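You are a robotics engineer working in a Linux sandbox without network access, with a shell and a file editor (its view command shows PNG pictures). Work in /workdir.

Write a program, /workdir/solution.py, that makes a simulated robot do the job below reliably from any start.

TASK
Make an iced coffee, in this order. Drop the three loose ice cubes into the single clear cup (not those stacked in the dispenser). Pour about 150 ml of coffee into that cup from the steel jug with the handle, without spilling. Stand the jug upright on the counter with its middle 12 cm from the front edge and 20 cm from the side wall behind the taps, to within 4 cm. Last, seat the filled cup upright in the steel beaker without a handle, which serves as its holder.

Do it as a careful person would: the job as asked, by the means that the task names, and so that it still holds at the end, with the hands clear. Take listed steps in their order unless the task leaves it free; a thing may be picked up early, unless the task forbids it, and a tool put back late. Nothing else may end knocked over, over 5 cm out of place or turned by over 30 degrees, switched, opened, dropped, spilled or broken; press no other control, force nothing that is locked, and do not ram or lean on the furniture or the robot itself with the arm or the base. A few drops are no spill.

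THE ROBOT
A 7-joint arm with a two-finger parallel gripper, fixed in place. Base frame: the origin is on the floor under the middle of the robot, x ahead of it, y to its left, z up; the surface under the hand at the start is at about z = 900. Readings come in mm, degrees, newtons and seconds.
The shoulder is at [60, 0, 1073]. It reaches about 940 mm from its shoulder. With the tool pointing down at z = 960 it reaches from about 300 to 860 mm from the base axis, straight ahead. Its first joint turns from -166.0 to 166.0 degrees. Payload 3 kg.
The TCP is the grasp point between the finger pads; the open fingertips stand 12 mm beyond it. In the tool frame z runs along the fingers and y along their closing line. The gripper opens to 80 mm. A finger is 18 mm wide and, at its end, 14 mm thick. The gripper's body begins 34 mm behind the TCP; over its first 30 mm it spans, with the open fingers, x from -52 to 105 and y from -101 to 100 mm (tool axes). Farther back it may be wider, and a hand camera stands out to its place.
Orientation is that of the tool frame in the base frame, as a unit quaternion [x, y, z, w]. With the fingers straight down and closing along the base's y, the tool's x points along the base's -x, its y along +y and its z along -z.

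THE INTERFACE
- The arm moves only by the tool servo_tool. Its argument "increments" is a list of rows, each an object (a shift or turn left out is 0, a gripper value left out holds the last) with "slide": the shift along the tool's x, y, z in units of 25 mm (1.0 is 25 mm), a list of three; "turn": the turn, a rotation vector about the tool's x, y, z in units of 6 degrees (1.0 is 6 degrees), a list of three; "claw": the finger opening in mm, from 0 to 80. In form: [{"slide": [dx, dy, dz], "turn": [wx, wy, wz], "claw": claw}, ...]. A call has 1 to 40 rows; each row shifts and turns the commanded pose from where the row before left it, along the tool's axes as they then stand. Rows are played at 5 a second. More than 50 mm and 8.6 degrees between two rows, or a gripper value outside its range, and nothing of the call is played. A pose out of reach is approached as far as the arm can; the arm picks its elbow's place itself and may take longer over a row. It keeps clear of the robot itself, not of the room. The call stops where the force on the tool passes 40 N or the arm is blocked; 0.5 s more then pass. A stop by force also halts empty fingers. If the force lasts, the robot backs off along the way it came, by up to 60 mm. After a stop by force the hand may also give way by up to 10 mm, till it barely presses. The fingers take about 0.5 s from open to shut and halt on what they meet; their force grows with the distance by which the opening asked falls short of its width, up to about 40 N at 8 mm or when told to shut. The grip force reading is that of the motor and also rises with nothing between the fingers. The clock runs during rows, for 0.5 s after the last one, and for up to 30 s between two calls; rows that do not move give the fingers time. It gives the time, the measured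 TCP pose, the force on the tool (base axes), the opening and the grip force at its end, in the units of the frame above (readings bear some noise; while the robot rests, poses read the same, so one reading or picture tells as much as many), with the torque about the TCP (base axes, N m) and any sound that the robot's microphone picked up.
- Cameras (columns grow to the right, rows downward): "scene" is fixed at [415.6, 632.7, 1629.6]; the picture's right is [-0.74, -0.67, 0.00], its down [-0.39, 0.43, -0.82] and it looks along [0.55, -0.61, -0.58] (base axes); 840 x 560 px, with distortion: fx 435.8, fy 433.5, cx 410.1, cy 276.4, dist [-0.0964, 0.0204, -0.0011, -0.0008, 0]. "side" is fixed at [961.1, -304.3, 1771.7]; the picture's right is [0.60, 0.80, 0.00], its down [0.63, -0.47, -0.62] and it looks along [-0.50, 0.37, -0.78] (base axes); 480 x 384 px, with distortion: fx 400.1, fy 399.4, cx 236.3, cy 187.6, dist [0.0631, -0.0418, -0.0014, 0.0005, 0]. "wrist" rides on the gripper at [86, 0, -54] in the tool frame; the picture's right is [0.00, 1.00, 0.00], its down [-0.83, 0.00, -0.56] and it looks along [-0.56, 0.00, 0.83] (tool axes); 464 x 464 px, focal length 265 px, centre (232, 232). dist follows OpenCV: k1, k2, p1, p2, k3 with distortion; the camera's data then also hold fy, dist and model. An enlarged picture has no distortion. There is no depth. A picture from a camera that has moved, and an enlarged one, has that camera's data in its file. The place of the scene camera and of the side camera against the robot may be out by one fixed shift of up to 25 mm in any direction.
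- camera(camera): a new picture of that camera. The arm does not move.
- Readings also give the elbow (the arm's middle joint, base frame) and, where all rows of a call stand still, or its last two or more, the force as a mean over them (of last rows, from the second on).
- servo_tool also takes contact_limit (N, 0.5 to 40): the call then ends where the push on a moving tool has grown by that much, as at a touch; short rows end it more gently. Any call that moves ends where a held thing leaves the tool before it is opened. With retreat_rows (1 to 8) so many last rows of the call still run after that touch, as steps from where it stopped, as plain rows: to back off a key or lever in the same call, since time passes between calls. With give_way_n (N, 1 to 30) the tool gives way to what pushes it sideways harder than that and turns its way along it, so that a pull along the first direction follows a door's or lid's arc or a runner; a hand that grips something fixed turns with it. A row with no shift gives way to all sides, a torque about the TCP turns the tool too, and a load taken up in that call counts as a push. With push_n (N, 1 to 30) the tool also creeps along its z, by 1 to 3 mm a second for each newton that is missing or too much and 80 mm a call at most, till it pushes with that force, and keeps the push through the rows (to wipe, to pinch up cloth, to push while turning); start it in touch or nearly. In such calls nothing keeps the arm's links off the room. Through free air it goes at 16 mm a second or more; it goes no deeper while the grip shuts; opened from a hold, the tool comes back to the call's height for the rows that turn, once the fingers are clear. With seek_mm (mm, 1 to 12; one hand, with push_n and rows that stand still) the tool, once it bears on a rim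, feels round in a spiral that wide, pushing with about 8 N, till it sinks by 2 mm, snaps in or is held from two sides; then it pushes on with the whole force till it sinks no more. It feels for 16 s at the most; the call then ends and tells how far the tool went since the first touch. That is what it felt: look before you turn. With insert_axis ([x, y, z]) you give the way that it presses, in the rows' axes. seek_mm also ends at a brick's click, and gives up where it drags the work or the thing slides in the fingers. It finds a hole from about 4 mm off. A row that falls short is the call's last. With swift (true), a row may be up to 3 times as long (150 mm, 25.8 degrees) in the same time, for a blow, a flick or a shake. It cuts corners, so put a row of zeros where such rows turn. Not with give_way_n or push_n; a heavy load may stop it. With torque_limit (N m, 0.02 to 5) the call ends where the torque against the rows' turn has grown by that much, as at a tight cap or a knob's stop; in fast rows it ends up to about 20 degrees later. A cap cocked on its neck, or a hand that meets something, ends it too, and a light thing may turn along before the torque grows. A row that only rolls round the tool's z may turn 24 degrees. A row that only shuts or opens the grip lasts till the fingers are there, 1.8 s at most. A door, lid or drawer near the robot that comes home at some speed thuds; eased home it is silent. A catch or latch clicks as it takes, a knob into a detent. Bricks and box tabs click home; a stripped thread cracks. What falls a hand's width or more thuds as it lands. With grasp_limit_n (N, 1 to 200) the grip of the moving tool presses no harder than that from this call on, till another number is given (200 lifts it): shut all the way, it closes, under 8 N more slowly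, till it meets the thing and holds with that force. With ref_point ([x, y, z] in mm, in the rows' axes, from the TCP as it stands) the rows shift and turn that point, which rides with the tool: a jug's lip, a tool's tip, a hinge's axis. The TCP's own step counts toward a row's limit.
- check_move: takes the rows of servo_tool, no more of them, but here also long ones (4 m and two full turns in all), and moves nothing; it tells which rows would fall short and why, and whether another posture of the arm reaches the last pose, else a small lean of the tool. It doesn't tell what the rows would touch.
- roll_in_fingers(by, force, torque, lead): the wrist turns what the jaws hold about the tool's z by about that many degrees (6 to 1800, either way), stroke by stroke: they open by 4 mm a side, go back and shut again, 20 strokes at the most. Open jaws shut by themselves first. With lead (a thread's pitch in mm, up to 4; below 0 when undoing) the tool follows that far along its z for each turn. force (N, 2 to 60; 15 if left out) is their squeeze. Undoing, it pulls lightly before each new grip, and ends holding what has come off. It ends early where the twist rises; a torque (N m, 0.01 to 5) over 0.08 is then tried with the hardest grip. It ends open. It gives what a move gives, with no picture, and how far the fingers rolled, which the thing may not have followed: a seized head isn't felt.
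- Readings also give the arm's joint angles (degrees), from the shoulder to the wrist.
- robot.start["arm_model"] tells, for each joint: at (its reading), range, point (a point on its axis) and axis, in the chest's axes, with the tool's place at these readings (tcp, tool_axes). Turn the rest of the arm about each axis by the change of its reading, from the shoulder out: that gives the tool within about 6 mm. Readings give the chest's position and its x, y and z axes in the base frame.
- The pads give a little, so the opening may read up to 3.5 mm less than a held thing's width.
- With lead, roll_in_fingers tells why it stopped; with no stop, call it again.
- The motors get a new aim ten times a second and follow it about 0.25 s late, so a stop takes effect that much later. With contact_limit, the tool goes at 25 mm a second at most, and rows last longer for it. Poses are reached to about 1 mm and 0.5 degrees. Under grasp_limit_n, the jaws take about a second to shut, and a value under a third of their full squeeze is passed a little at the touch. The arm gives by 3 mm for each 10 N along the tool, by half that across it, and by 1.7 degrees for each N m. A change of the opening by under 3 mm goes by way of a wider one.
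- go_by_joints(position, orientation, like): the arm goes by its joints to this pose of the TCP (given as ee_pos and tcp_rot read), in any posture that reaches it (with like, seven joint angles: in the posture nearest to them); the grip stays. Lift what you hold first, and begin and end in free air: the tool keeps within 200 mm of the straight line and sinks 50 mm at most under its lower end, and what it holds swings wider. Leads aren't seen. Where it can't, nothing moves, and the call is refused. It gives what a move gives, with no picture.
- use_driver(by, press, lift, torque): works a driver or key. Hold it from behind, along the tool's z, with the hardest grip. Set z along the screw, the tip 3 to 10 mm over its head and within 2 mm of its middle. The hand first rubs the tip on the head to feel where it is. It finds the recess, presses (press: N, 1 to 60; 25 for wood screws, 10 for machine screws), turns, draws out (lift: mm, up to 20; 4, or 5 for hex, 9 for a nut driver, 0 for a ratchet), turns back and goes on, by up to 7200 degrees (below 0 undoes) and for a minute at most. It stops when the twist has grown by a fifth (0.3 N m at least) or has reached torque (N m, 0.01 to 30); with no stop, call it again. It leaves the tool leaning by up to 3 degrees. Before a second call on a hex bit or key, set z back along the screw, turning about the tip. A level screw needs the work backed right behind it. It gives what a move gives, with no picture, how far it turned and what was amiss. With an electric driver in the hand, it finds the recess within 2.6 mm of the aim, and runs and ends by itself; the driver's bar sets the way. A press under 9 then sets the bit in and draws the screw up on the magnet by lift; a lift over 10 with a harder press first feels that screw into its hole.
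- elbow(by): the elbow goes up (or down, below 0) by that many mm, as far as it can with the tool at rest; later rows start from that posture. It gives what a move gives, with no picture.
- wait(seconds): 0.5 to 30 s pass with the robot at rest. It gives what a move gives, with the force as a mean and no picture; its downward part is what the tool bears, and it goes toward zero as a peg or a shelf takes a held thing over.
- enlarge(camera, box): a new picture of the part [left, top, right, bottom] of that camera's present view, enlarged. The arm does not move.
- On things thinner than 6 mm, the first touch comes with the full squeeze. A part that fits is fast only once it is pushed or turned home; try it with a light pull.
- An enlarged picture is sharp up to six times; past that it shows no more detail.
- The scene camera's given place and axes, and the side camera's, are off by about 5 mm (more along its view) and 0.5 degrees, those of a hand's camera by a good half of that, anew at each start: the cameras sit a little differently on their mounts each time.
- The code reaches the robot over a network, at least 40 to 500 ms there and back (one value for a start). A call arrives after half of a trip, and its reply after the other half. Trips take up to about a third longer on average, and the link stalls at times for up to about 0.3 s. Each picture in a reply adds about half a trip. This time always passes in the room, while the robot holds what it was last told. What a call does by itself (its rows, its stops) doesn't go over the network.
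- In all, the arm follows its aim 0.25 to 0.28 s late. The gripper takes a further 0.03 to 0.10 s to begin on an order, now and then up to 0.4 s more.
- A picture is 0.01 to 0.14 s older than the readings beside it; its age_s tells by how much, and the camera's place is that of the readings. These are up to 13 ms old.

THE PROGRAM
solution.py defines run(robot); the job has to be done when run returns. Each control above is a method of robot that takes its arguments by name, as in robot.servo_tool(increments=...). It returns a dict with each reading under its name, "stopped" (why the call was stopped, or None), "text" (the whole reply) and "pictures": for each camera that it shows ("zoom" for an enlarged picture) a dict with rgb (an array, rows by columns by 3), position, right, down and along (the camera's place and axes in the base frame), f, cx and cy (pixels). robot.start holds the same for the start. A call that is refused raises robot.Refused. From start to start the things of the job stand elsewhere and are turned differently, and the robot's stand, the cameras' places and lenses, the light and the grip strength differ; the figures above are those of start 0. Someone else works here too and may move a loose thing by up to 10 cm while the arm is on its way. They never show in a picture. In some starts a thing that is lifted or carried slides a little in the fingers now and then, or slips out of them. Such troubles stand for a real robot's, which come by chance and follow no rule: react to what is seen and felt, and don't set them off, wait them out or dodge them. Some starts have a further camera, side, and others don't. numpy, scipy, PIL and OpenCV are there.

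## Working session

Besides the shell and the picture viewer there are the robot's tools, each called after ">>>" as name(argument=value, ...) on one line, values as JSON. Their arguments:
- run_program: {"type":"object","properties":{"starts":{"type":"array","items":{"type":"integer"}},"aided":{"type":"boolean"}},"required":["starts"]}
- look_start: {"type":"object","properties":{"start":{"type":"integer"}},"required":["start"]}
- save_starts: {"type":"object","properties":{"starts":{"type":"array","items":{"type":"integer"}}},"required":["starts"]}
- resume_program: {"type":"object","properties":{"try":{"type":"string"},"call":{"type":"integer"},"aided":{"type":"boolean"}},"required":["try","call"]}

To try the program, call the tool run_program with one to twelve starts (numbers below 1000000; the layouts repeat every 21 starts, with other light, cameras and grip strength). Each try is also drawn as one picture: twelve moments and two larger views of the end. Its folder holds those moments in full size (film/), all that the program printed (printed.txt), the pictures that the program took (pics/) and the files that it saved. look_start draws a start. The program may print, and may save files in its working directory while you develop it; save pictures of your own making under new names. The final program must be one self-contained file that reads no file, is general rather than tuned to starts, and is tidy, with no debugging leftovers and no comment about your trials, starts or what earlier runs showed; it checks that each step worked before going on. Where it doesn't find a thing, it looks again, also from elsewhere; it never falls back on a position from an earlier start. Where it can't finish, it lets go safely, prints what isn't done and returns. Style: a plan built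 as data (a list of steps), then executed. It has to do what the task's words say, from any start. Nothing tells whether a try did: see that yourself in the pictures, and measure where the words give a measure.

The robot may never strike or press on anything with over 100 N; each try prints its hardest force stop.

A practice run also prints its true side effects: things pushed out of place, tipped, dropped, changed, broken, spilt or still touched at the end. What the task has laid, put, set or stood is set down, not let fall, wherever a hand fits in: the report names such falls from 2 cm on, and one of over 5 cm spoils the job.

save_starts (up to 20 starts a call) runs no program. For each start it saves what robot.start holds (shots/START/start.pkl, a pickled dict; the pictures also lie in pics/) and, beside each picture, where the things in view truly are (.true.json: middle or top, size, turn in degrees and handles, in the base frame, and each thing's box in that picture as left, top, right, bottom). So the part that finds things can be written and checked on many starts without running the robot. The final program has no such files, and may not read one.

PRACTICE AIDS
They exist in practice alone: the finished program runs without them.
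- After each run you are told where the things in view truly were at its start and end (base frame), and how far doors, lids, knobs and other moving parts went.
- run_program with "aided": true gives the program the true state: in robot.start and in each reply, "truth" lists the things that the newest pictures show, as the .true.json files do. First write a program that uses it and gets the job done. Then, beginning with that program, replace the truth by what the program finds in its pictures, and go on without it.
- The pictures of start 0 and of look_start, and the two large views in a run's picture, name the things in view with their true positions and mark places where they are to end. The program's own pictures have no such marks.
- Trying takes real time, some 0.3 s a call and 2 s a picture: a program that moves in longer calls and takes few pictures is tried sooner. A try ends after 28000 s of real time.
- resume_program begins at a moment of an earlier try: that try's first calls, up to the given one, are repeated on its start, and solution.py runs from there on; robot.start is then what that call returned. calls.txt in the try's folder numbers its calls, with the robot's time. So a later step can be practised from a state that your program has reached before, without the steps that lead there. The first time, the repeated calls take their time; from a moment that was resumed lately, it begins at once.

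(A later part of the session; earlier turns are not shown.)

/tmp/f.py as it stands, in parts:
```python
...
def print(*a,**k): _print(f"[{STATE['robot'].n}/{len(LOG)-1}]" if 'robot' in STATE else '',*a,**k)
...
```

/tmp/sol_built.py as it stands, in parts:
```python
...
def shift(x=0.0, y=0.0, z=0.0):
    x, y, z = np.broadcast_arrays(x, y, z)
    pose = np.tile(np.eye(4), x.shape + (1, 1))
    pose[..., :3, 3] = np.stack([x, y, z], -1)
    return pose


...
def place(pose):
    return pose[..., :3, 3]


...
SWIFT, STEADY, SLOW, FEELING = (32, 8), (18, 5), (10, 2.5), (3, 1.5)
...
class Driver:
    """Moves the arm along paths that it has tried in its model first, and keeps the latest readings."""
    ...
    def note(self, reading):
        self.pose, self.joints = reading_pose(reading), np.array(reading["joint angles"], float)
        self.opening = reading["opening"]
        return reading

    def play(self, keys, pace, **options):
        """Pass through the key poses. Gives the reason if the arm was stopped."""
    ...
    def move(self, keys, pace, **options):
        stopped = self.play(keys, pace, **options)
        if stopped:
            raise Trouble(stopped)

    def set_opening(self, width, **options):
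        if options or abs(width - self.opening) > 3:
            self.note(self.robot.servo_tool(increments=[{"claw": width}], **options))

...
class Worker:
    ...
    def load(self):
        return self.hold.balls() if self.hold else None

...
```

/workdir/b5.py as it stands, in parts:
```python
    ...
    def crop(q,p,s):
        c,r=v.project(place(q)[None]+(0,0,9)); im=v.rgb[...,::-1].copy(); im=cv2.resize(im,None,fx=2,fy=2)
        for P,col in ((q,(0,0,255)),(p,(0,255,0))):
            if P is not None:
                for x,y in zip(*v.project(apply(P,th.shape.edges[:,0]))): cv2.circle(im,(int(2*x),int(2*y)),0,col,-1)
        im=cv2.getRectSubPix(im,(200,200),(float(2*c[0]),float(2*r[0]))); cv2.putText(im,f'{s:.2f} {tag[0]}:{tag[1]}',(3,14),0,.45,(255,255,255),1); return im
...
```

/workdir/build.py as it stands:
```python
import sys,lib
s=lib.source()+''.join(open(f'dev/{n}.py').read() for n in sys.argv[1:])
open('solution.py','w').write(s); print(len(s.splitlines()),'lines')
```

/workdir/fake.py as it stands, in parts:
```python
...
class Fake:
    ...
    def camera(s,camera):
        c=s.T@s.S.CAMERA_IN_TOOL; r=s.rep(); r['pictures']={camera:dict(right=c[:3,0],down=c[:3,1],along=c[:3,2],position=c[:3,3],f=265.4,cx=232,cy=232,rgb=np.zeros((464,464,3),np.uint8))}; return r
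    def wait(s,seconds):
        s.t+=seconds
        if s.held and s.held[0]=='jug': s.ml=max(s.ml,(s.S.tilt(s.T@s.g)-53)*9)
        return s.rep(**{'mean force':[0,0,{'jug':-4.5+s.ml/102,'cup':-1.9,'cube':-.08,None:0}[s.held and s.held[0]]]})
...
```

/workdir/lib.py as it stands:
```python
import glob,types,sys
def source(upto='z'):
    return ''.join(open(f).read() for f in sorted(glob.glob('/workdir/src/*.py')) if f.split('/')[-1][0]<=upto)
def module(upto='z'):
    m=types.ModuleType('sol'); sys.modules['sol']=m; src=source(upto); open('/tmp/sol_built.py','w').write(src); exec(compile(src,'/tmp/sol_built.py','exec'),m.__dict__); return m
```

>>> run_program(starts=[142,143,144,145,146,147,148,149,150,151,152,153])

```text
start 142: the program ran to its end; ended at 436 s after 196 calls; force stops 0; side effects: none; picture: runs/053_start142/film.png
truly, at the start (base frame, mm): ice cube middle [634.0, 3.0, 909.0], turned 126.0 degrees; plastic cup middle [494.0, 593.0, 959.0], turned -138.0 degrees; ice cube middle [542.0, 178.0, 909.0], turned 178.0 degrees; ice cube middle [519.0, 119.0, 909.0], turned 166.0 degrees; steel milk jug middle [341.0, 305.0, 955.0], turned 0.0 degrees; right counter corner top [523.0, 198.0, 900.0], turned -45.0 degrees; steel beaker middle [742.0, 472.0, 944.0], turned -37.0 degrees; right pick-up tray middle [283.0, 462.0, 916.0], slid to 0.0 (shut 0.0, open 135.0); middle pick-up tray middle [140.0, 605.0, 916.0], slid to 0.0 (shut 0.0, open 135.0)
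truly, at the end (base frame, mm): ice cube middle [736.0, 493.0, 984.0], turned 118.0 degrees; plastic cup middle [742.0, 475.0, 982.0], turned -118.0 degrees; ice cube middle [725.0, 466.0, 984.0], turned 126.0 degrees; ice cube middle [757.0, 459.0, 983.0], turned -138.0 degrees; steel milk jug middle [577.0, 103.0, 955.0], turned 60.0 degrees; right counter corner top [523.0, 198.0, 900.0], turned -45.0 degrees; steel beaker middle [742.0, 474.0, 944.0], turned -41.0 degrees
truly, parts that move: right pick-up tray slides from 0 (shut) to 135 (open) mm: 0 at the start, 0 to 0 on the way, 0 at the end; middle pick-up tray slides from 0 (shut) to 135 (open) mm: 0 at the start, 0 to 0 on the way, 0 at the end; rinse key slides from 0 (shut) to 2 (open) mm: -0 at the start, -0 to -0 on the way, -0 at the end; stop key slides from 0 (shut) to 2 (open) mm: -0 at the start, -0 to -0 on the way, -0 at the end; espresso key slides from 0 (shut) to 2 (open) mm: -0 at the start, -0 to -0 on the way, -0 at the end; ristretto key slides from 0 (shut) to 2 (open) mm: -0 at the start, -0 to -0 on the way, -0 at the end; left pick-up tray slides from 0 (shut) to 135 (open) mm: 0 at the start, 0 to 0 on the way, 0 at the end
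done: find the counter
done: find the things
done: drop ice cube 1 into the cup
done: drop ice cube 2 into the cup
done: drop ice cube 3 into the cup
156 ml are poured
done: pour the coffee
done: stand the jug at its place
done: seat the cup in the beaker
done: see that the jug is still at its place

start 143: the program ran to its end; ended at 532 s after 224 calls; force stops 0; side effects: none; picture: runs/053_start143/film.png
truly, at the start (base frame, mm): ice cube middle [658.0, 105.0, 909.0], turned 34.0 degrees; plastic cup middle [841.0, 320.0, 959.0], turned 172.0 degrees; ice cube middle [617.0, 115.0, 909.0], turned 45.0 degrees; ice cube middle [717.0, -82.0, 909.0], turned 138.0 degrees; steel milk jug middle [512.0, 238.0, 955.0], turned -101.0 degrees; right counter corner top [594.0, 57.0, 900.0], turned -45.0 degrees; steel beaker middle [523.0, 470.0, 944.0], turned 39.0 degrees; right pick-up tray middle [354.0, 320.0, 916.0], slid to 0.0 (shut 0.0, open 135.0)
truly, at the end (base frame, mm): ice cube middle [510.0, 480.0, 982.0], turned 66.0 degrees; plastic cup middle [524.0, 470.0, 982.0], turned 115.0 degrees; ice cube middle [525.0, 454.0, 982.0], turned -44.0 degrees; ice cube middle [543.0, 479.0, 981.0], turned -148.0 degrees; steel milk jug middle [641.0, -56.0, 955.0], turned -120.0 degrees; right counter corner top [594.0, 57.0, 900.0], turned -45.0 degrees; steel beaker middle [524.0, 470.0, 944.0], turned 38.0 degrees
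truly, parts that move: right pick-up tray slides from 0 (shut) to 135 (open) mm: 0 at the start, 0 to 0 on the way, 0 at the end; americano key slides from 0 (shut) to 2 (open) mm: -0 at the start, -0 to -0 on the way, -0 at the end; lungo key slides from 0 (shut) to 2 (open) mm: -0 at the start, -0 to -0 on the way, -0 at the end; hot water key slides from 0 (shut) to 2 (open) mm: -0 at the start, -0 to -0 on the way, -0 at the end; double key slides from 0 (shut) to 2 (open) mm: -0 at the start, -0 to -0 on the way, -0 at the end; rinse key slides from 0 (shut) to 2 (open) mm: -0 at the start, -0 to -0 on the way, -0 at the end; stop key slides from 0 (shut) to 2 (open) mm: -0 at the start, -0 to -0 on the way, -0 at the end; middle pick-up tray slides from 0 (shut) to 135 (open) mm: 0 at the start, 0 to 0 on the way, 0 at the end
done: find the counter
done: find the things
done: drop ice cube 1 into the cup
done: drop ice cube 2 into the cup
done: drop ice cube 3 into the cup
159 ml are poured
done: pour the coffee
done: stand the jug at its place
done: seat the cup in the beaker
done: see that the jug is still at its place

start 144: the program ran to its end; ended at 556 s after 226 calls; force stops 0; side effects: none; picture: runs/053_start144/film.png
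truly, at the start (base frame, mm): ice cube middle [544.0, -42.0, 909.0], turned 97.0 degrees; plastic cup middle [829.0, 122.0, 959.0], turned 170.0 degrees; ice cube middle [453.0, -309.0, 909.0], turned 8.0 degrees; ice cube middle [422.0, -108.0, 909.0], turned -36.0 degrees; steel milk jug middle [545.0, 118.0, 955.0], turned 163.0 degrees; right counter corner top [510.0, -80.0, 900.0], turned -90.0 degrees; steel beaker middle [739.0, 247.0, 944.0], turned 80.0 degrees
truly, at the end (base frame, mm): ice cube middle [725.0, 249.0, 982.0], turned 4.0 degrees; plastic cup middle [740.0, 248.0, 982.0], turned 105.0 degrees; ice cube middle [748.0, 257.0, 982.0], turned -91.0 degrees; ice cube middle [745.0, 229.0, 981.0], turned 104.0 degrees; steel milk jug middle [479.0, -188.0, 955.0], turned 8.0 degrees; right counter corner top [510.0, -80.0, 900.0], turned -90.0 degrees; steel beaker middle [740.0, 248.0, 944.0], turned 80.0 degrees
truly, parts that move: right pick-up tray slides from 0 (shut) to 135 (open) mm: 0 at the start, 0 to 0 on the way, 0 at the end; stop key slides from 0 (shut) to 2 (open) mm: -0 at the start, -0 to -0 on the way, -0 at the end; hot water key slides from 0 (shut) to 2 (open) mm: -0 at the start, -0 to -0 on the way, -0 at the end; americano key slides from 0 (shut) to 2 (open) mm: -0 at the start, -0 to -0 on the way, -0 at the end; rinse key slides from 0 (shut) to 2 (open) mm: -0 at the start, -0 to -0 on the way, -0 at the end; lungo key slides from 0 (shut) to 2 (open) mm: -0 at the start, -0 to -0 on the way, -0 at the end; double key slides from 0 (shut) to 2 (open) mm: -0 at the start, -0 to -0 on the way, -0 at the end; espresso key slides from 0 (shut) to 2 (open) mm: -0 at the start, -0 to -0 on the way, -0 at the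 end
done: find the counter
done: find the things
done: drop ice cube 1 into the cup
done: drop ice cube 2 into the cup
done: drop ice cube 3 into the cup
154 ml are poured
done: pour the coffee
done: stand the jug at its place
done: seat the cup in the beaker
done: see that the jug is still at its place

start 145: the program ran to its end; ended at 493 s after 198 calls; force stops 0; side effects: none; picture: runs/053_start145/film.png
truly, at the start (base frame, mm): ice cube middle [368.0, -128.0, 909.0], turned 139.0 degrees; plastic cup middle [666.0, 323.0, 959.0], turned 5.0 degrees; ice cube middle [412.0, -74.0, 909.0], turned -104.0 degrees; ice cube middle [433.0, -184.0, 909.0], turned -159.0 degrees; steel milk jug middle [367.0, 222.0, 955.0], turned 146.0 degrees; right counter corner top [360.0, 20.0, 900.0], turned -90.0 degrees; steel beaker middle [859.0, 341.0, 944.0], turned 95.0 degrees; right pick-up tray middle [377.0, 376.0, 916.0], slid to 0.0 (shut 0.0, open 135.0)
truly, at the end (base frame, mm): ice cube middle [867.0, 354.0, 986.0], turned 14.0 degrees; plastic cup middle [857.0, 340.0, 989.0], turned 6.0 degrees; ice cube middle [860.0, 328.0, 986.0], turned -76.0 degrees; steel milk jug middle [328.0, -86.0, 955.0], turned 13.0 degrees; right counter corner top [360.0, 20.0, 900.0], turned -90.0 degrees; steel beaker middle [857.0, 340.0, 944.0], turned 95.0 degrees
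truly, parts that move: right pick-up tray slides from 0 (shut) to 135 (open) mm: 0 at the start, 0 to 0 on the way, 0 at the end; americano key slides from 0 (shut) to 2 (open) mm: -0 at the start, -0 to -0 on the way, -0 at the end; lungo key slides from 0 (shut) to 2 (open) mm: -0 at the start, -0 to -0 on the way, -0 at the end; hot water key slides from 0 (shut) to 2 (open) mm: -0 at the start, -0 to -0 on the way, -0 at the end; double key slides from 0 (shut) to 2 (open) mm: -0 at the start, -0 to -0 on the way, -0 at the end; rinse key slides from 0 (shut) to 2 (open) mm: -0 at the start, -0 to -0 on the way, -0 at the end; espresso key slides from 0 (shut) to 2 (open) mm: -0 at the start, -0 to -0 on the way, -0 at the end; stop key slides from 0 (shut) to 2 (open) mm: -0 at the start, -0 to -0 on the way, -0 at the end
done: find the counter
done: find the things
done: drop ice cube 1 into the cup
done: drop ice cube 2 into the cup
done: drop ice cube 3 into the cup
144 ml are poured
done: pour the coffee
done: stand the jug at its place
done: seat the cup in the beaker
done: see that the jug is still at its place

start 146: the program ran to its end; ended at 508 s after 224 calls; force stops 0; side effects: none; picture: runs/053_start146/film.png
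truly, at the start (base frame, mm): ice cube middle [349.0, -235.0, 909.0], turned 26.0 degrees; plastic cup middle [634.0, 198.0, 959.0], turned 98.0 degrees; ice cube middle [380.0, -193.0, 909.0], turned -108.0 degrees; ice cube middle [449.0, -255.0, 909.0], turned 161.0 degrees; steel milk jug middle [303.0, 91.0, 955.0], turned -176.0 degrees; right counter corner top [360.0, -80.0, 900.0], turned -90.0 degrees; steel beaker middle [833.0, 367.0, 944.0], turned 116.0 degrees
truly, at the end (base frame, mm): ice cube middle [820.0, 362.0, 979.0], turned -28.0 degrees; plastic cup middle [833.0, 367.0, 982.0], turned 166.0 degrees; ice cube middle [848.0, 364.0, 979.0], turned -24.0 degrees; ice cube middle [830.0, 382.0, 978.0], turned 153.0 degrees; steel milk jug middle [326.0, -199.0, 955.0], turned -59.0 degrees; right counter corner top [360.0, -80.0, 900.0], turned -90.0 degrees; steel beaker middle [833.0, 368.0, 944.0], turned 115.0 degrees
truly, parts that move: right pick-up tray slides from 0 (shut) to 135 (open) mm: 0 at the start, 0 to 0 on the way, 0 at the end; americano key slides from 0 (shut) to 2 (open) mm: -0 at the start, -0 to -0 on the way, -0 at the end; hot water key slides from 0 (shut) to 2 (open) mm: -0 at the start, -0 to -0 on the way, -0 at the end; lungo key slides from 0 (shut) to 2 (open) mm: -0 at the start, -0 to -0 on the way, -0 at the end; rinse key slides from 0 (shut) to 2 (open) mm: -0 at the start, -0 to -0 on the way, -0 at the end; double key slides from 0 (shut) to 2 (open) mm: -0 at the start, -0 to -0 on the way, -0 at the end; stop key slides from 0 (shut) to 2 (open) mm: -0 at the start, -0 to -0 on the way, -0 at the end; espresso key slides from 0 (shut) to 2 (open) mm: -0 at the start, -0 to -0 on the way, -0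 at the end
done: find the counter
done: find the things
done: drop ice cube 1 into the cup
done: drop ice cube 2 into the cup
done: drop ice cube 3 into the cup
144 ml are poured
done: pour the coffee
done: stand the jug at its place
done: seat the cup in the beaker
done: see that the jug is still at its place

start 147: the program ran to its end; ended at 458 s after 202 calls; force stops 0; side effects: none; picture: runs/053_start147/film.png
truly, at the start (base frame, mm): ice cube middle [441.0, -262.0, 909.0], turned 87.0 degrees; plastic cup middle [589.0, 3.0, 959.0], turned 107.0 degrees; ice cube middle [469.0, -312.0, 909.0], turned 47.0 degrees; ice cube middle [427.0, -156.0, 909.0], turned -98.0 degrees; steel milk jug middle [378.0, -7.0, 955.0], turned 142.0 degrees; right counter corner top [410.0, -130.0, 900.0], turned -90.0 degrees; steel beaker middle [757.0, 245.0, 944.0], turned 81.0 degrees
truly, at the end (base frame, mm): ice cube middle [743.0, 252.0, 980.0], turned -32.0 degrees; plastic cup middle [758.0, 246.0, 982.0], turned -179.0 degrees; ice cube middle [771.0, 239.0, 979.0], turned -165.0 degrees; ice cube middle [770.0, 260.0, 979.0], turned 14.0 degrees; steel milk jug middle [380.0, -241.0, 955.0], turned -7.0 degrees; right counter corner top [410.0, -130.0, 900.0], turned -90.0 degrees; steel beaker middle [758.0, 247.0, 944.0], turned 78.0 degrees
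truly, parts that move: right pick-up tray slides from 0 (shut) to 135 (open) mm: 0 at the start, 0 to 0 on the way, 0 at the end; stop key slides from 0 (shut) to 2 (open) mm: -0 at the start, -0 to -0 on the way, -0 at the end; hot water key slides from 0 (shut) to 2 (open) mm: -0 at the start, -0 to -0 on the way, -0 at the end; americano key slides from 0 (shut) to 2 (open) mm: -0 at the start, -0 to -0 on the way, -0 at the end; rinse key slides from 0 (shut) to 2 (open) mm: -0 at the start, -0 to -0 on the way, -0 at the end; lungo key slides from 0 (shut) to 2 (open) mm: -0 at the start, -0 to -0 on the way, -0 at the end; double key slides from 0 (shut) to 2 (open) mm: -0 at the start, -0 to -0 on the way, -0 at the end; espresso key slides from 0 (shut) to 2 (open) mm: -0 at the start, -0 to -0 on the way, -0 at the end
done: find the counter
done: find the things
done: drop ice cube 1 into the cup
done: drop ice cube 2 into the cup
done: drop ice cube 3 into the cup
146 ml are poured
done: pour the coffee
done: stand the jug at its place
done: seat the cup in the beaker
done: see that the jug is still at its place

start 148: the program ran to its end; ended at 521 s after 216 calls; force stops 0; side effects: none; picture: runs/053_start148/film.png
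truly, at the start (base frame, mm): ice cube middle [450.0, -243.0, 909.0], turned 180.0 degrees; plastic cup middle [852.0, 19.0, 959.0], turned 178.0 degrees; ice cube middle [465.0, -133.0, 909.0], turned -121.0 degrees; ice cube middle [498.0, -249.0, 909.0], turned -116.0 degrees; steel milk jug middle [426.0, 53.0, 955.0], turned -77.0 degrees; right counter corner top [460.0, -80.0, 900.0], turned -90.0 degrees; steel beaker middle [758.0, 141.0, 944.0], turned -137.0 degrees; right pick-up tray middle [477.0, 276.0, 916.0], slid to 0.0 (shut 0.0, open 135.0); middle pick-up tray middle [477.0, 479.0, 916.0], slid to 0.0 (shut 0.0, open 135.0)
truly, at the end (base frame, mm): ice cube middle [775.0, 142.0, 979.0], turned -28.0 degrees; plastic cup middle [758.0, 141.0, 982.0], turned -137.0 degrees; ice cube middle [751.0, 123.0, 979.0], turned -14.0 degrees; ice cube middle [751.0, 147.0, 978.0], turned 159.0 degrees; steel milk jug middle [430.0, -193.0, 955.0], turned -11.0 degrees; right counter corner top [460.0, -80.0, 900.0], turned -90.0 degrees; steel beaker middle [758.0, 141.0, 944.0], turned -137.0 degrees
truly, parts that move: right pick-up tray slides from 0 (shut) to 135 (open) mm: 0 at the start, 0 to 0 on the way, 0 at the end; middle pick-up tray slides from 0 (shut) to 135 (open) mm: 0 at the start, 0 to 0 on the way, 0 at the end; americano key slides from 0 (shut) to 2 (open) mm: -0 at the start, -0 to -0 on the way, -0 at the end; hot water key slides from 0 (shut) to 2 (open) mm: -0 at the start, -0 to -0 on the way, -0 at the end; lungo key slides from 0 (shut) to 2 (open) mm: -0 at the start, -0 to -0 on the way, -0 at the end; rinse key slides from 0 (shut) to 2 (open) mm: -0 at the start, -0 to -0 on the way, -0 at the end; double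 key slides from 0 (shut) to 2 (open) mm: -0 at the start, -0 to -0 on the way, -0 at the end; stop key slides from 0 (shut) to 2 (open) mm: -0 at the start, -0 to -0 on the way, -0 at the end
done: find the counter
done: find the things
done: drop ice cube 1 into the cup
done: drop ice cube 2 into the cup
done: drop ice cube 3 into the cup
155 ml are poured
done: pour the coffee
done: stand the jug at its place
done: seat the cup in the beaker
done: see that the jug is still at its place

start 149: the program ran to its end; ended at 695 s after 284 calls; force stops 0; side effects: none; picture: runs/053_start149/film.png
truly, at the start (base frame, mm): ice cube middle [845.0, -33.0, 909.0], turned -38.0 degrees; plastic cup middle [739.0, 388.0, 959.0], turned 41.0 degrees; ice cube middle [709.0, 34.0, 909.0], turned 79.0 degrees; ice cube middle [689.0, -66.0, 909.0], turned -13.0 degrees; steel milk jug middle [576.0, 145.0, 955.0], turned -68.0 degrees; right counter corner top [665.0, 57.0, 900.0], turned -45.0 degrees; steel beaker middle [635.0, 706.0, 944.0], turned -149.0 degrees
truly, at the end (base frame, mm): ice cube middle [649.0, 695.0, 986.0], turned -47.0 degrees; plastic cup middle [633.0, 704.0, 989.0], turned 144.0 degrees; ice cube middle [637.0, 721.0, 986.0], turned 69.0 degrees; steel milk jug middle [712.0, -58.0, 955.0], turned -104.0 degrees; right counter corner top [665.0, 57.0, 900.0], turned -45.0 degrees; steel beaker middle [633.0, 704.0, 944.0], turned -149.0 degrees
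truly, parts that move: right pick-up tray slides from 0 (shut) to 135 (open) mm: 0 at the start, 0 to 0 on the way, 0 at the end; americano key slides from 0 (shut) to 2 (open) mm: -0 at the start, -0 to -0 on the way, -0 at the end; hot water key slides from 0 (shut) to 2 (open) mm: -0 at the start, -0 to -0 on the way, -0 at the end; lungo key slides from 0 (shut) to 2 (open) mm: -0 at the start, -0 to -0 on the way, -0 at the end; rinse key slides from 0 (shut) to 2 (open) mm: -0 at the start, -0 to -0 on the way, -0 at the end; double key slides from 0 (shut) to 2 (open) mm: -0 at the start, -0 to -0 on the way, -0 at the end; stop key slides from 0 (shut) to 2 (open) mm: -0 at the start, -0 to -0 on the way, -0 at the end; espresso key slides from 0 (shut) to 2 (open) mm: -0 at the start, -0 to -0 on the way, -0 at the end
done: find the counter
done: find the things
done: drop ice cube 1 into the cup
done: drop ice cube 2 into the cup
done: drop ice cube 3 into the cup
132 ml are poured
pour the coffee: that is too little
147 ml are poured
done: pour the coffee
done: stand the jug at its place
done: seat the cup in the beaker
done: see that the jug is still at its place

start 150: the program ran to its end; ended at 437 s after 210 calls; force stops 0; side effects: none; picture: runs/053_start150/film.png
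truly, at the start (base frame, mm): ice cube middle [385.0, 213.0, 909.0], turned -174.0 degrees; plastic cup middle [429.0, 642.0, 959.0], turned 139.0 degrees; ice cube middle [559.0, 156.0, 909.0], turned 38.0 degrees; ice cube middle [521.0, 84.0, 909.0], turned 163.0 degrees; steel milk jug middle [365.0, 376.0, 955.0], turned 100.0 degrees; right counter corner top [417.0, 304.0, 900.0], turned -45.0 degrees; steel beaker middle [490.0, 753.0, 944.0], turned -169.0 degrees
truly, at the end (base frame, mm): ice cube middle [470.0, 748.0, 978.0], turned -117.0 degrees; plastic cup middle [487.0, 752.0, 982.0], turned 116.0 degrees; steel milk jug middle [465.0, 210.0, 955.0], turned 127.0 degrees; right counter corner top [417.0, 304.0, 900.0], turned -45.0 degrees; steel beaker middle [488.0, 752.0, 944.0], turned -167.0 degrees
truly, parts that move: right pick-up tray slides from 0 (shut) to 135 (open) mm: 0 at the start, 0 to 0 on the way, 0 at the end; americano key slides from 0 (shut) to 2 (open) mm: -0 at the start, -0 to -0 on the way, -0 at the end; hot water key slides from 0 (shut) to 2 (open) mm: -0 at the start, -0 to -0 on the way, -0 at the end; lungo key slides from 0 (shut) to 2 (open) mm: -0 at the start, -0 to -0 on the way, -0 at the end; rinse key slides from 0 (shut) to 2 (open) mm: -0 at the start, -0 to -0 on the way, -0 at the end; double key slides from 0 (shut) to 2 (open) mm: -0 at the start, -0 to -0 on the way, -0 at the end; stop key slides from 0 (shut) to 2 (open) mm: -0 at the start, -0 to -0 on the way, -0 at the end; espresso key slides from 0 (shut) to 2 (open) mm: -0 at the start, -0 to -0 on the way, -0 at the end
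done: find the counter
done: find the things
done: drop ice cube 1 into the cup
done: drop ice cube 2 into the cup
drop ice cube 3 into the cup: the cube is no longer where it was
done: drop ice cube 3 into the cup
143 ml are poured
done: pour the coffee
done: stand the jug at its place
done: seat the cup in the beaker
done: see that the jug is still at its place

start 151: the program ran to its end; ended at 480 s after 216 calls; force stops 0; side effects: none; picture: runs/053_start151/film.png
truly, at the start (base frame, mm): ice cube middle [453.0, 266.0, 909.0], turned 38.0 degrees; plastic cup middle [362.0, 461.0, 959.0], turned 31.0 degrees; ice cube middle [274.0, 272.0, 909.0], turned -126.0 degrees; ice cube middle [566.0, 163.0, 909.0], turned 30.0 degrees; steel milk jug middle [202.0, 386.0, 955.0], turned 52.0 degrees; right counter corner top [382.0, 269.0, 900.0], turned -45.0 degrees; steel beaker middle [298.0, 747.0, 944.0], turned -11.0 degrees; right pick-up tray middle [142.0, 532.0, 916.0], slid to 0.0 (shut 0.0, open 135.0); middle pick-up tray middle [-2.0, 676.0, 916.0], slid to 0.0 (shut 0.0, open 135.0)
truly, at the end (base frame, mm): ice cube middle [320.0, 754.0, 988.0], turned 27.0 degrees; plastic cup middle [299.0, 748.0, 989.0], turned 156.0 degrees; ice cube middle [305.0, 730.0, 988.0], turned -17.0 degrees; ice cube middle [283.0, 756.0, 987.0], turned -133.0 degrees; steel milk jug middle [441.0, 160.0, 955.0], turned -20.0 degrees; right counter corner top [382.0, 269.0, 900.0], turned -45.0 degrees; steel beaker middle [299.0, 748.0, 944.0], turned -11.0 degrees
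truly, parts that move: right pick-up tray slides from 0 (shut) to 135 (open) mm: 0 at the start, 0 to 0 on the way, 0 at the end; middle pick-up tray slides from 0 (shut) to 135 (open) mm: 0 at the start, 0 to 0 on the way, 0 at the end; americano key slides from 0 (shut) to 2 (open) mm: -0 at the start, -0 to -0 on the way, -0 at the end; lungo key slides from 0 (shut) to 2 (open) mm: -0 at the start, -0 to -0 on the way, -0 at the end; hot water key slides from 0 (shut) to 2 (open) mm: -0 at the start, -0 to -0 on the way, -0 at the end; double key slides from 0 (shut) to 2 (open) mm: -0 at the start, -0 to -0 on the way, -0 at the end; rinse key slides from 0 (shut) to 2 (open) mm: -0 at the start, -0 to -0 on the way, -0 at the end; espresso key slides from 0 (shut) to 2 (open) mm: -0 at the start, -0 to -0 on the way, -0 at the end
done: find the counter
done: find the things
done: drop ice cube 1 into the cup
done: drop ice cube 2 into the cup
done: drop ice cube 3 into the cup
153 ml are poured
done: pour the coffee
done: stand the jug at its place
done: seat the cup in the beaker
done: see that the jug is still at its place

start 152: the program ran to its end; ended at 466 s after 220 calls; force stops 0; side effects: none; picture: runs/053_start152/film.png
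truly, at the start (base frame, mm): ice cube middle [500.0, 12.0, 909.0], turned -96.0 degrees; plastic cup middle [727.0, 51.0, 959.0], turned 17.0 degrees; ice cube middle [363.0, -95.0, 909.0], turned 164.0 degrees; ice cube middle [471.0, -50.0, 909.0], turned 46.0 degrees; steel milk jug middle [477.0, 118.0, 955.0], turned 144.0 degrees; right counter corner top [410.0, -30.0, 900.0], turned -90.0 degrees; steel beaker middle [865.0, 395.0, 944.0], turned 146.0 degrees
truly, at the end (base frame, mm): ice cube middle [879.0, 387.0, 979.0], turned -1.0 degrees; plastic cup middle [866.0, 392.0, 982.0], turned 123.0 degrees; ice cube middle [855.0, 379.0, 979.0], turned -176.0 degrees; ice cube middle [858.0, 403.0, 978.0], turned 82.0 degrees; steel milk jug middle [375.0, -145.0, 955.0], turned -46.0 degrees; right counter corner top [410.0, -30.0, 900.0], turned -90.0 degrees; steel beaker middle [866.0, 392.0, 944.0], turned 148.0 degrees
truly, parts that move: right pick-up tray slides from 0 (shut) to 135 (open) mm: 0 at the start, 0 to 0 on the way, 0 at the end; stop key slides from 0 (shut) to 2 (open) mm: -0 at the start, -0 to -0 on the way, -0 at the end; hot water key slides from 0 (shut) to 2 (open) mm: -0 at the start, -0 to -0 on the way, -0 at the end; americano key slides from 0 (shut) to 2 (open) mm: -0 at the start, -0 to -0 on the way, -0 at the end; rinse key slides from 0 (shut) to 2 (open) mm: -0 at the start, -0 to -0 on the way, -0 at the end; lungo key slides from 0 (shut) to 2 (open) mm: -0 at the start, -0 to -0 on the way, -0 at the end; double key slides from 0 (shut) to 2 (open) mm: -0 at the start, -0 to -0 on the way, -0 at the end; espresso key slides from 0 (shut) to 2 (open) mm: -0 at the start, -0 to -0 on the way, -0 at the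 end
done: find the counter
done: find the things
done: drop ice cube 1 into the cup
done: drop ice cube 2 into the cup
done: drop ice cube 3 into the cup
144 ml are poured
done: pour the coffee
done: stand the jug at its place
done: seat the cup in the beaker
done: see that the jug is still at its place

start 153: the program ran to its end; ended at 492 s after 222 calls; force stops 0; side effects: none; picture: runs/053_start153/film.png
truly, at the start (base frame, mm): ice cube middle [514.0, -108.0, 909.0], turned -51.0 degrees; plastic cup middle [745.0, 284.0, 959.0], turned 24.0 degrees; ice cube middle [406.0, -136.0, 909.0], turned -120.0 degrees; ice cube middle [418.0, -258.0, 909.0], turned 135.0 degrees; steel milk jug middle [448.0, 2.0, 955.0], turned 19.0 degrees; right counter corner top [460.0, -80.0, 900.0], turned -90.0 degrees; steel beaker middle [769.0, 86.0, 944.0], turned -49.0 degrees
truly, at the end (base frame, mm): ice cube middle [752.0, 92.0, 979.0], turned -28.0 degrees; plastic cup middle [768.0, 87.0, 982.0], turned 27.0 degrees; ice cube middle [778.0, 87.0, 979.0], turned 59.0 degrees; steel milk jug middle [427.0, -180.0, 955.0], turned 47.0 degrees; right counter corner top [460.0, -80.0, 900.0], turned -90.0 degrees; steel beaker middle [768.0, 87.0, 944.0], turned -50.0 degrees
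truly, parts that move: right pick-up tray slides from 0 (shut) to 135 (open) mm: 0 at the start, 0 to 0 on the way, 0 at the end; stop key slides from 0 (shut) to 2 (open) mm: -0 at the start, -0 to -0 on the way, -0 at the end; hot water key slides from 0 (shut) to 2 (open) mm: -0 at the start, -0 to -0 on the way, -0 at the end; americano key slides from 0 (shut) to 2 (open) mm: -0 at the start, -0 to -0 on the way, -0 at the end; rinse key slides from 0 (shut) to 2 (open) mm: -0 at the start, -0 to -0 on the way, -0 at the end; lungo key slides from 0 (shut) to 2 (open) mm: -0 at the start, -0 to -0 on the way, -0 at the end; double key slides from 0 (shut) to 2 (open) mm: -0 at the start, -0 to -0 on the way, -0 at the end; espresso key slides from 0 (shut) to 2 (open) mm: -0 at the start, -0 to -0 on the way, -0 at the end
done: find the counter
done: find the things
done: drop ice cube 1 into the cup
done: drop ice cube 2 into the cup
done: drop ice cube 3 into the cup
154 ml are poured
done: pour the coffee
done: stand the jug at its place
done: seat the cup in the beaker
done: see that the jug is still at its place
```

```bash
cd /workdir && python3 - <<'E'
import numpy as np,glob
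from PIL import Image,ImageDraw
D={142:((577,103),(523,198,-45)),143:((641,-56),(594,57,-45)),144:((479,-188),(510,-80,-90)),145:((328,-86),(360,20,-90)),146:((326,-199),(360,-80,-90)),147:((380,-241),(410,-130,-90)),148:((430,-193),(460,-80,-90)),149:((712,-58),(665,57,-45)),150:((465,210),(417,304,-45)),151:((441,160),(382,269,-45)),152:((375,-145),(410,-30,-90)),153:((427,-180),(460,-80,-90))}
for s,(j,c) in D.items():
    a=np.radians(c[2]+90); R=np.array([[np.cos(a),-np.sin(a)],[np.sin(a),np.cos(a)]])
    p=R.T@(np.array(j)-c[:2])+(160,310); print(s,p.round(),'off',np.hypot(*(p-(120,200))).round())
import lib,json
S=lib.module()
cups={142:(742,475),143:(524,470),144:(740,248),145:(857,340),146:(833,367),147:(758,246),148:(758,141),149:(633,704),150:(487,752),151:(299,748),152:(866,392),153:(768,87)}
W=Image.new('RGB',(1600,1200))
for k,(s,c) in enumerate(cups.items()):
    f=sorted(glob.glob(f'runs/053_start{s}/pics/*_wrist.png'))[-2]
    j=json.load(open(f[:-3]+'json')); P=np.array([*c,1010])-j['position']; z=P@j['along']; u=j['cx']+j['f']*(P@j['right'])/z; v=j['cy']+j['f']*(P@j['down'])/z
    i=Image.open(f).crop((u-80,v-80,u+80,v+80)).resize((400,400),Image.LANCZOS); ImageDraw.Draw(i).text((4,4),str(s),fill='cyan'); W.paste(i,(k%4*400,k//4*400))
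W.save('v/s.png')
E
```

```text
142 [131. 205.] off 12.0
143 [113. 197.] off 7.0
144 [129. 202.] off 9.0
145 [128. 204.] off 9.0
146 [126. 191.] off 11.0
147 [130. 199.] off 10.0
148 [130. 197.] off 10.0
149 [112. 195.] off 9.0
150 [127. 210.] off 12.0
151 [125. 191.] off 10.0
152 [125. 195.] off 7.0
153 [127. 210.] off 12.0
```

View /workdir/v/s.png

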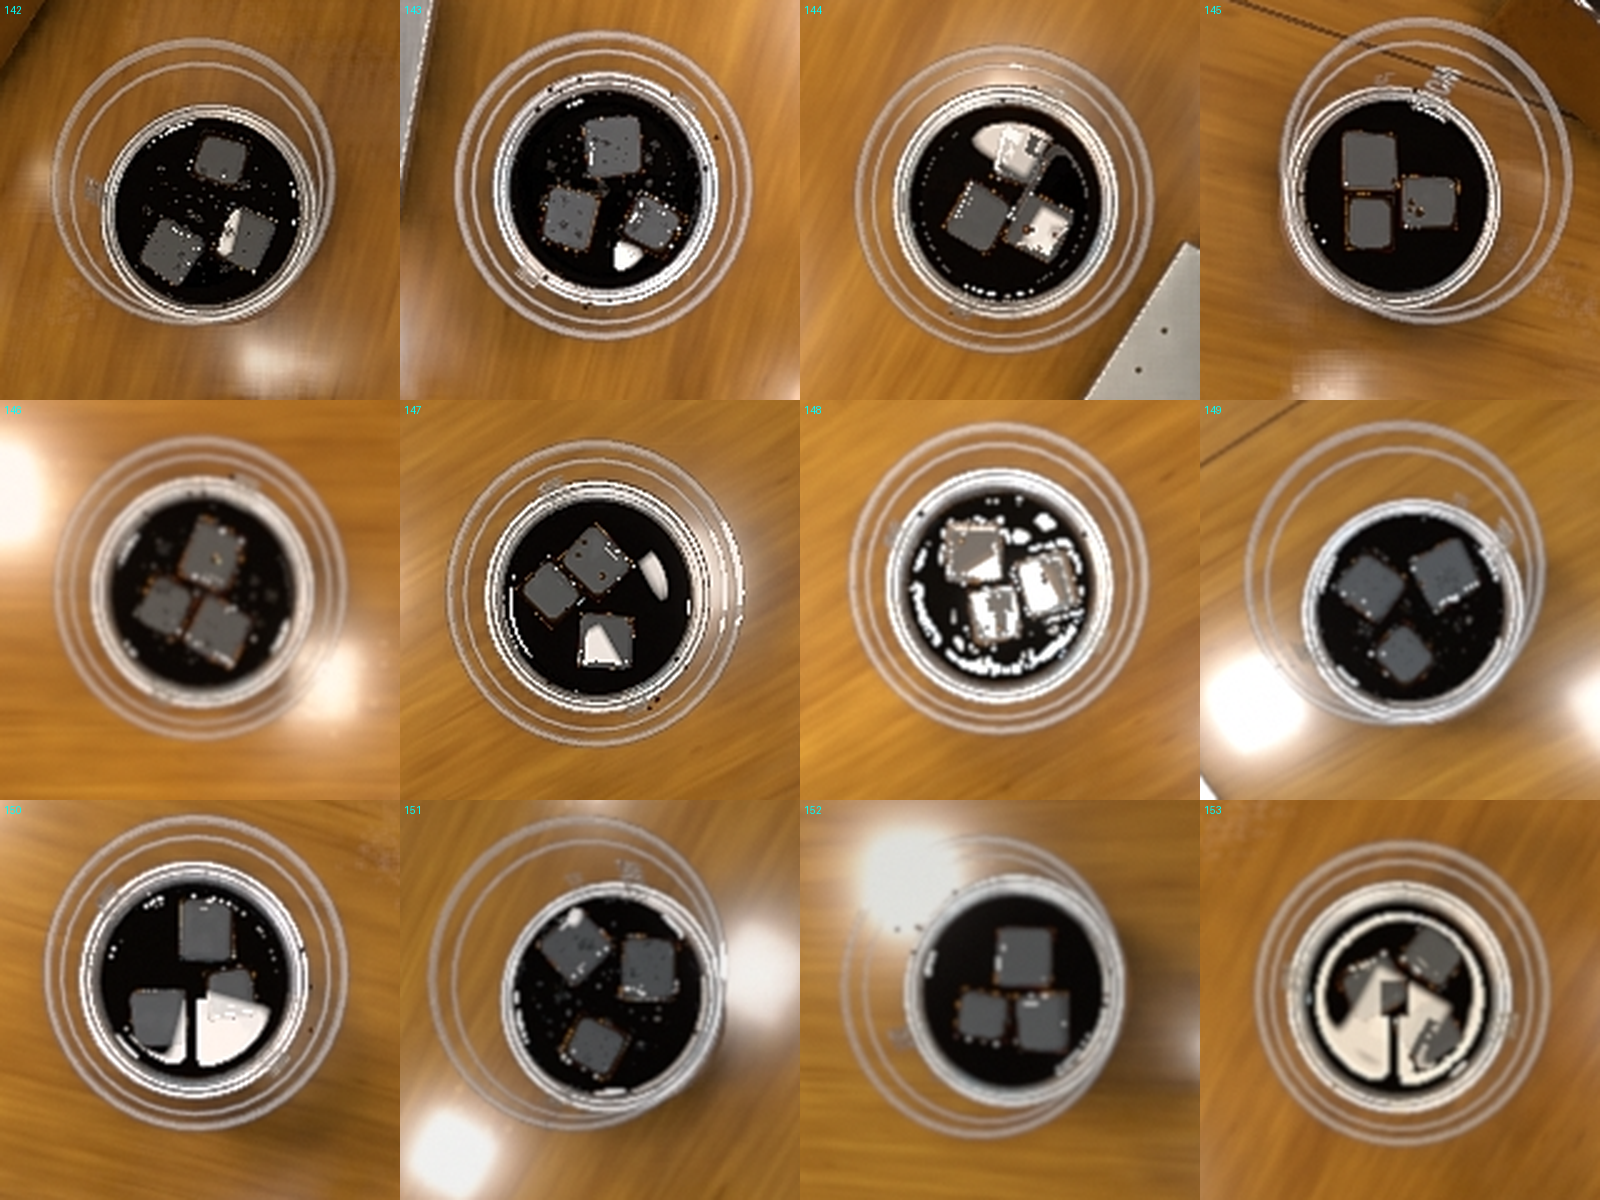

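View /workdir/runs/053_start151/film.png

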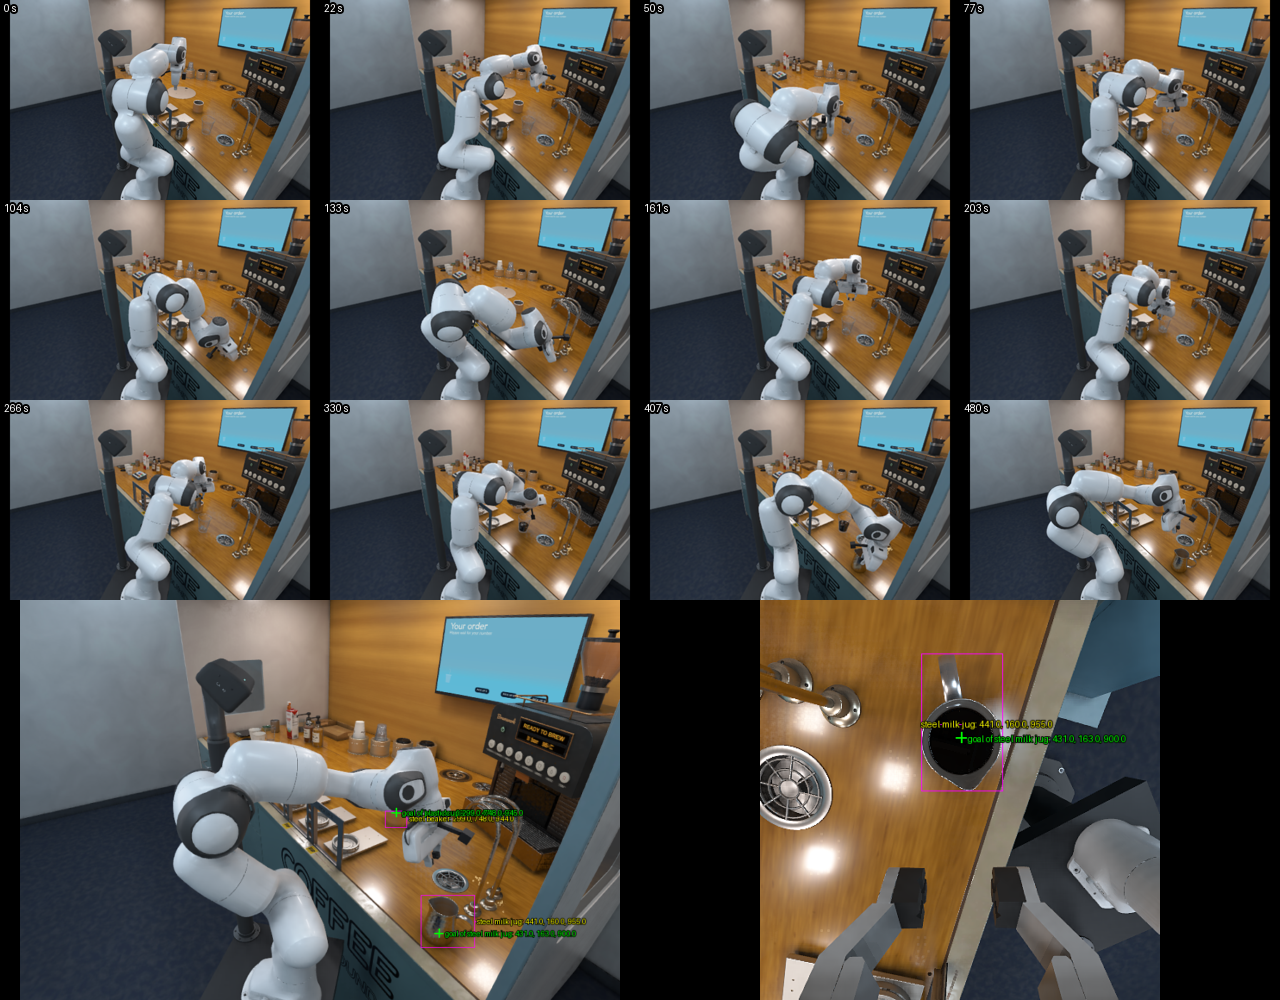

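```bash
cd /workdir && python3 - <<'E'
import json,glob,re
for d in sorted(glob.glob('shots/*'),key=lambda s:int(s.split('/')[1])):
    out={}
    for f in glob.glob(d+'/pics/*.true.json'):
        j=json.load(open(f)); T=j if isinstance(j,list) else j.get('things',j)
        for t in T:
            if t['name'] in('steel beaker','plastic cup'): out[t['name']]=t['size']
    print(d,int(d.split('/')[1])%21,out)
E
tail -22 runs/053_start151/calls.txt | tr '\n' ';'
```

```text
shots/0 0 {'plastic cup': [89.0, 87.0, 118.0], 'steel beaker': [87.0, 87.0, 88.0]}
shots/1 1 {'plastic cup': [89.0, 87.0, 118.0], 'steel beaker': [87.0, 87.0, 88.0]}
shots/2 2 {'plastic cup': [89.0, 87.0, 118.0], 'steel beaker': [87.0, 87.0, 88.0]}
shots/3 3 {'plastic cup': [89.0, 87.0, 118.0], 'steel beaker': [87.0, 87.0, 88.0]}
shots/4 4 {'plastic cup': [89.0, 87.0, 118.0], 'steel beaker': [87.0, 87.0, 88.0]}
shots/5 5 {'plastic cup': [89.0, 87.0, 118.0], 'steel beaker': [87.0, 87.0, 88.0]}
shots/6 6 {'plastic cup': [89.0, 87.0, 118.0], 'steel beaker': [87.0, 87.0, 88.0]}
shots/7 7 {'plastic cup': [89.0, 87.0, 118.0], 'steel beaker': [87.0, 87.0, 88.0]}
shots/8 8 {'plastic cup': [89.0, 87.0, 118.0], 'steel beaker': [87.0, 87.0, 88.0]}
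shots/9 9 {'plastic cup': [89.0, 87.0, 118.0], 'steel beaker': [87.0, 87.0, 88.0]}
shots/10 10 {'plastic cup': [89.0, 87.0, 118.0], 'steel beaker': [87.0, 87.0, 88.0]}
shots/11 11 {'plastic cup': [89.0, 87.0, 118.0], 'steel beaker': [87.0, 87.0, 88.0]}
shots/12 12 {'plastic cup': [89.0, 87.0, 118.0], 'steel beaker': [87.0, 87.0, 88.0]}
shots/13 13 {'plastic cup': [89.0, 87.0, 118.0], 'steel beaker': [87.0, 87.0, 88.0]}
shots/14 14 {'plastic cup': [89.0, 87.0, 118.0], 'steel beaker': [87.0, 87.0, 88.0]}
shots/15 15 {'plastic cup': [89.0, 87.0, 118.0], 'steel beaker': [87.0, 87.0, 88.0]}
shots/16 16 {'plastic cup': [89.0, 87.0, 118.0], 'steel beaker': [87.0, 87.0, 88.0]}
shots/17 17 {'plastic cup': [89.0, 87.0, 118.0], 'steel beaker': [87.0, 87.0, 88.0]}
shots/18 18 {'plastic cup': [89.0, 87.0, 118.0], 'steel beaker': [87.0, 87.0, 88.0]}
shots/19 19 {'plastic cup': [89.0, 87.0, 118.0], 'steel beaker': [87.0, 87.0, 88.0]}
shots/20 20 {'plastic cup': [89.0, 87.0, 118.0], 'steel beaker': [87.0, 87.0, 88.0]}
shots/21 0 {'plastic cup': [89.0, 87.0, 118.0], 'steel beaker': [87.0, 87.0, 88.0]}
shots/22 1 {'plastic cup': [89.0, 87.0, 118.0], 'steel beaker': [87.0, 87.0, 88.0]}
shots/23 2 {'plastic cup': [89.0, 87.0, 118.0], 'steel beaker': [87.0, 87.0, 88.0]}
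shots/24 3 {'plastic cup': [89.0, 87.0, 118.0], 'steel beaker': [87.0, 87.0, 88.0]}
shots/25 4 {'plastic cup': [89.0, 87.0, 118.0], 'steel beaker': [87.0, 87.0, 88.0]}
shots/26 5 {'plastic cup': [89.0, 87.0, 118.0], 'steel beaker': [87.0, 87.0, 88.0]}
shots/27 6 {'plastic cup': [89.0, 87.0, 118.0], 'steel beaker': [87.0, 87.0, 88.0]}
shots/28 7 {'plastic cup': [89.0, 87.0, 118.0], 'steel beaker': [87.0, 87.0, 88.0]}
shots/29 8 {'plastic cup': [89.0, 87.0, 118.0], 'steel beaker': [87.0, 87.0, 88.0]}
shots/30 9 {'plastic cup': [89.0, 87.0, 118.0], 'steel beaker': [87.0, 87.0, 88.0]}
shots/31 10 {'plastic cup': [89.0, 87.0, 118.0], 'steel beaker': [87.0, 87.0, 88.0]}
shots/32 11 {'plastic cup': [89.0, 87.0, 118.0], 'steel beaker': [87.0, 87.0, 88.0]}
shots/33 12 {'plastic cup': [89.0, 87.0, 118.0], 'steel beaker': [87.0, 87.0, 88.0]}
shots/34 13 {'plastic cup': [89.0, 87.0, 118.0], 'steel beaker': [87.0, 87.0, 88.0]}
shots/35 14 {'plastic cup': [89.0, 87.0, 118.0], 'steel beaker': [87.0, 87.0, 88.0]}
shots/36 15 {'plastic cup': [89.0, 87.0, 118.0], 'steel beaker': [87.0, 87.0, 88.0]}
shots/37 16 {'plastic cup': [89.0, 87.0, 118.0], 'steel beaker': [87.0, 87.0, 88.0]}
shots/38 17 {'plastic cup': [89.0, 87.0, 118.0], 'steel beaker': [87.0, 87.0, 88.0]}
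shots/39 18 {'plastic cup': [89.0, 87.0, 118.0], 'steel beaker': [87.0, 87.0, 88.0]}
195 438.9 s servo_tool;196 439.1 s camera;197 442.2 s servo_tool;198 442.4 s camera;199 444.9 s servo_tool;200 445.1 s camera;201 447.6 s servo_tool;202 447.8 s camera;203 451.7 s servo_tool;204 451.9 s camera;205 455.4 s servo_tool;206 455.6 s camera;207 459.1 s servo_tool;208 459.3 s camera;209 460.6 s servo_tool;210 467.5 s servo_tool;211 468.5 s servo_tool;212 471.0 s servo_tool;213 474.1 s servo_tool;214 474.3 s camera;215 479.6 s servo_tool;216 479.7 s camera;
```

```bash
cd /workdir && cat > dev/x_seat.py <<'E'


def run(robot):
    d=Driver(robot,None)
    def show(w):
        r=d.note(robot.wait(seconds=2)); T=robot.camera(camera='wrist')['truth']
        print(w,place(d.pose).round(1),r['mean force'],[(t['name'],t['centre'],t.get('tilt')) for t in T if t['name'] in('plastic cup','steel beaker')])
    show('start')
    for lim in (4,4,4):
        print(d.play(shift(z=-10)@d.pose,FEELING,contact_limit=lim)); show(lim)
    d.set_opening(28); show('open')
    d.move(shift(z=100)@d.pose,SLOW); show('up')
E
python3 build.py x_seat
```

```text
1600 lines
```

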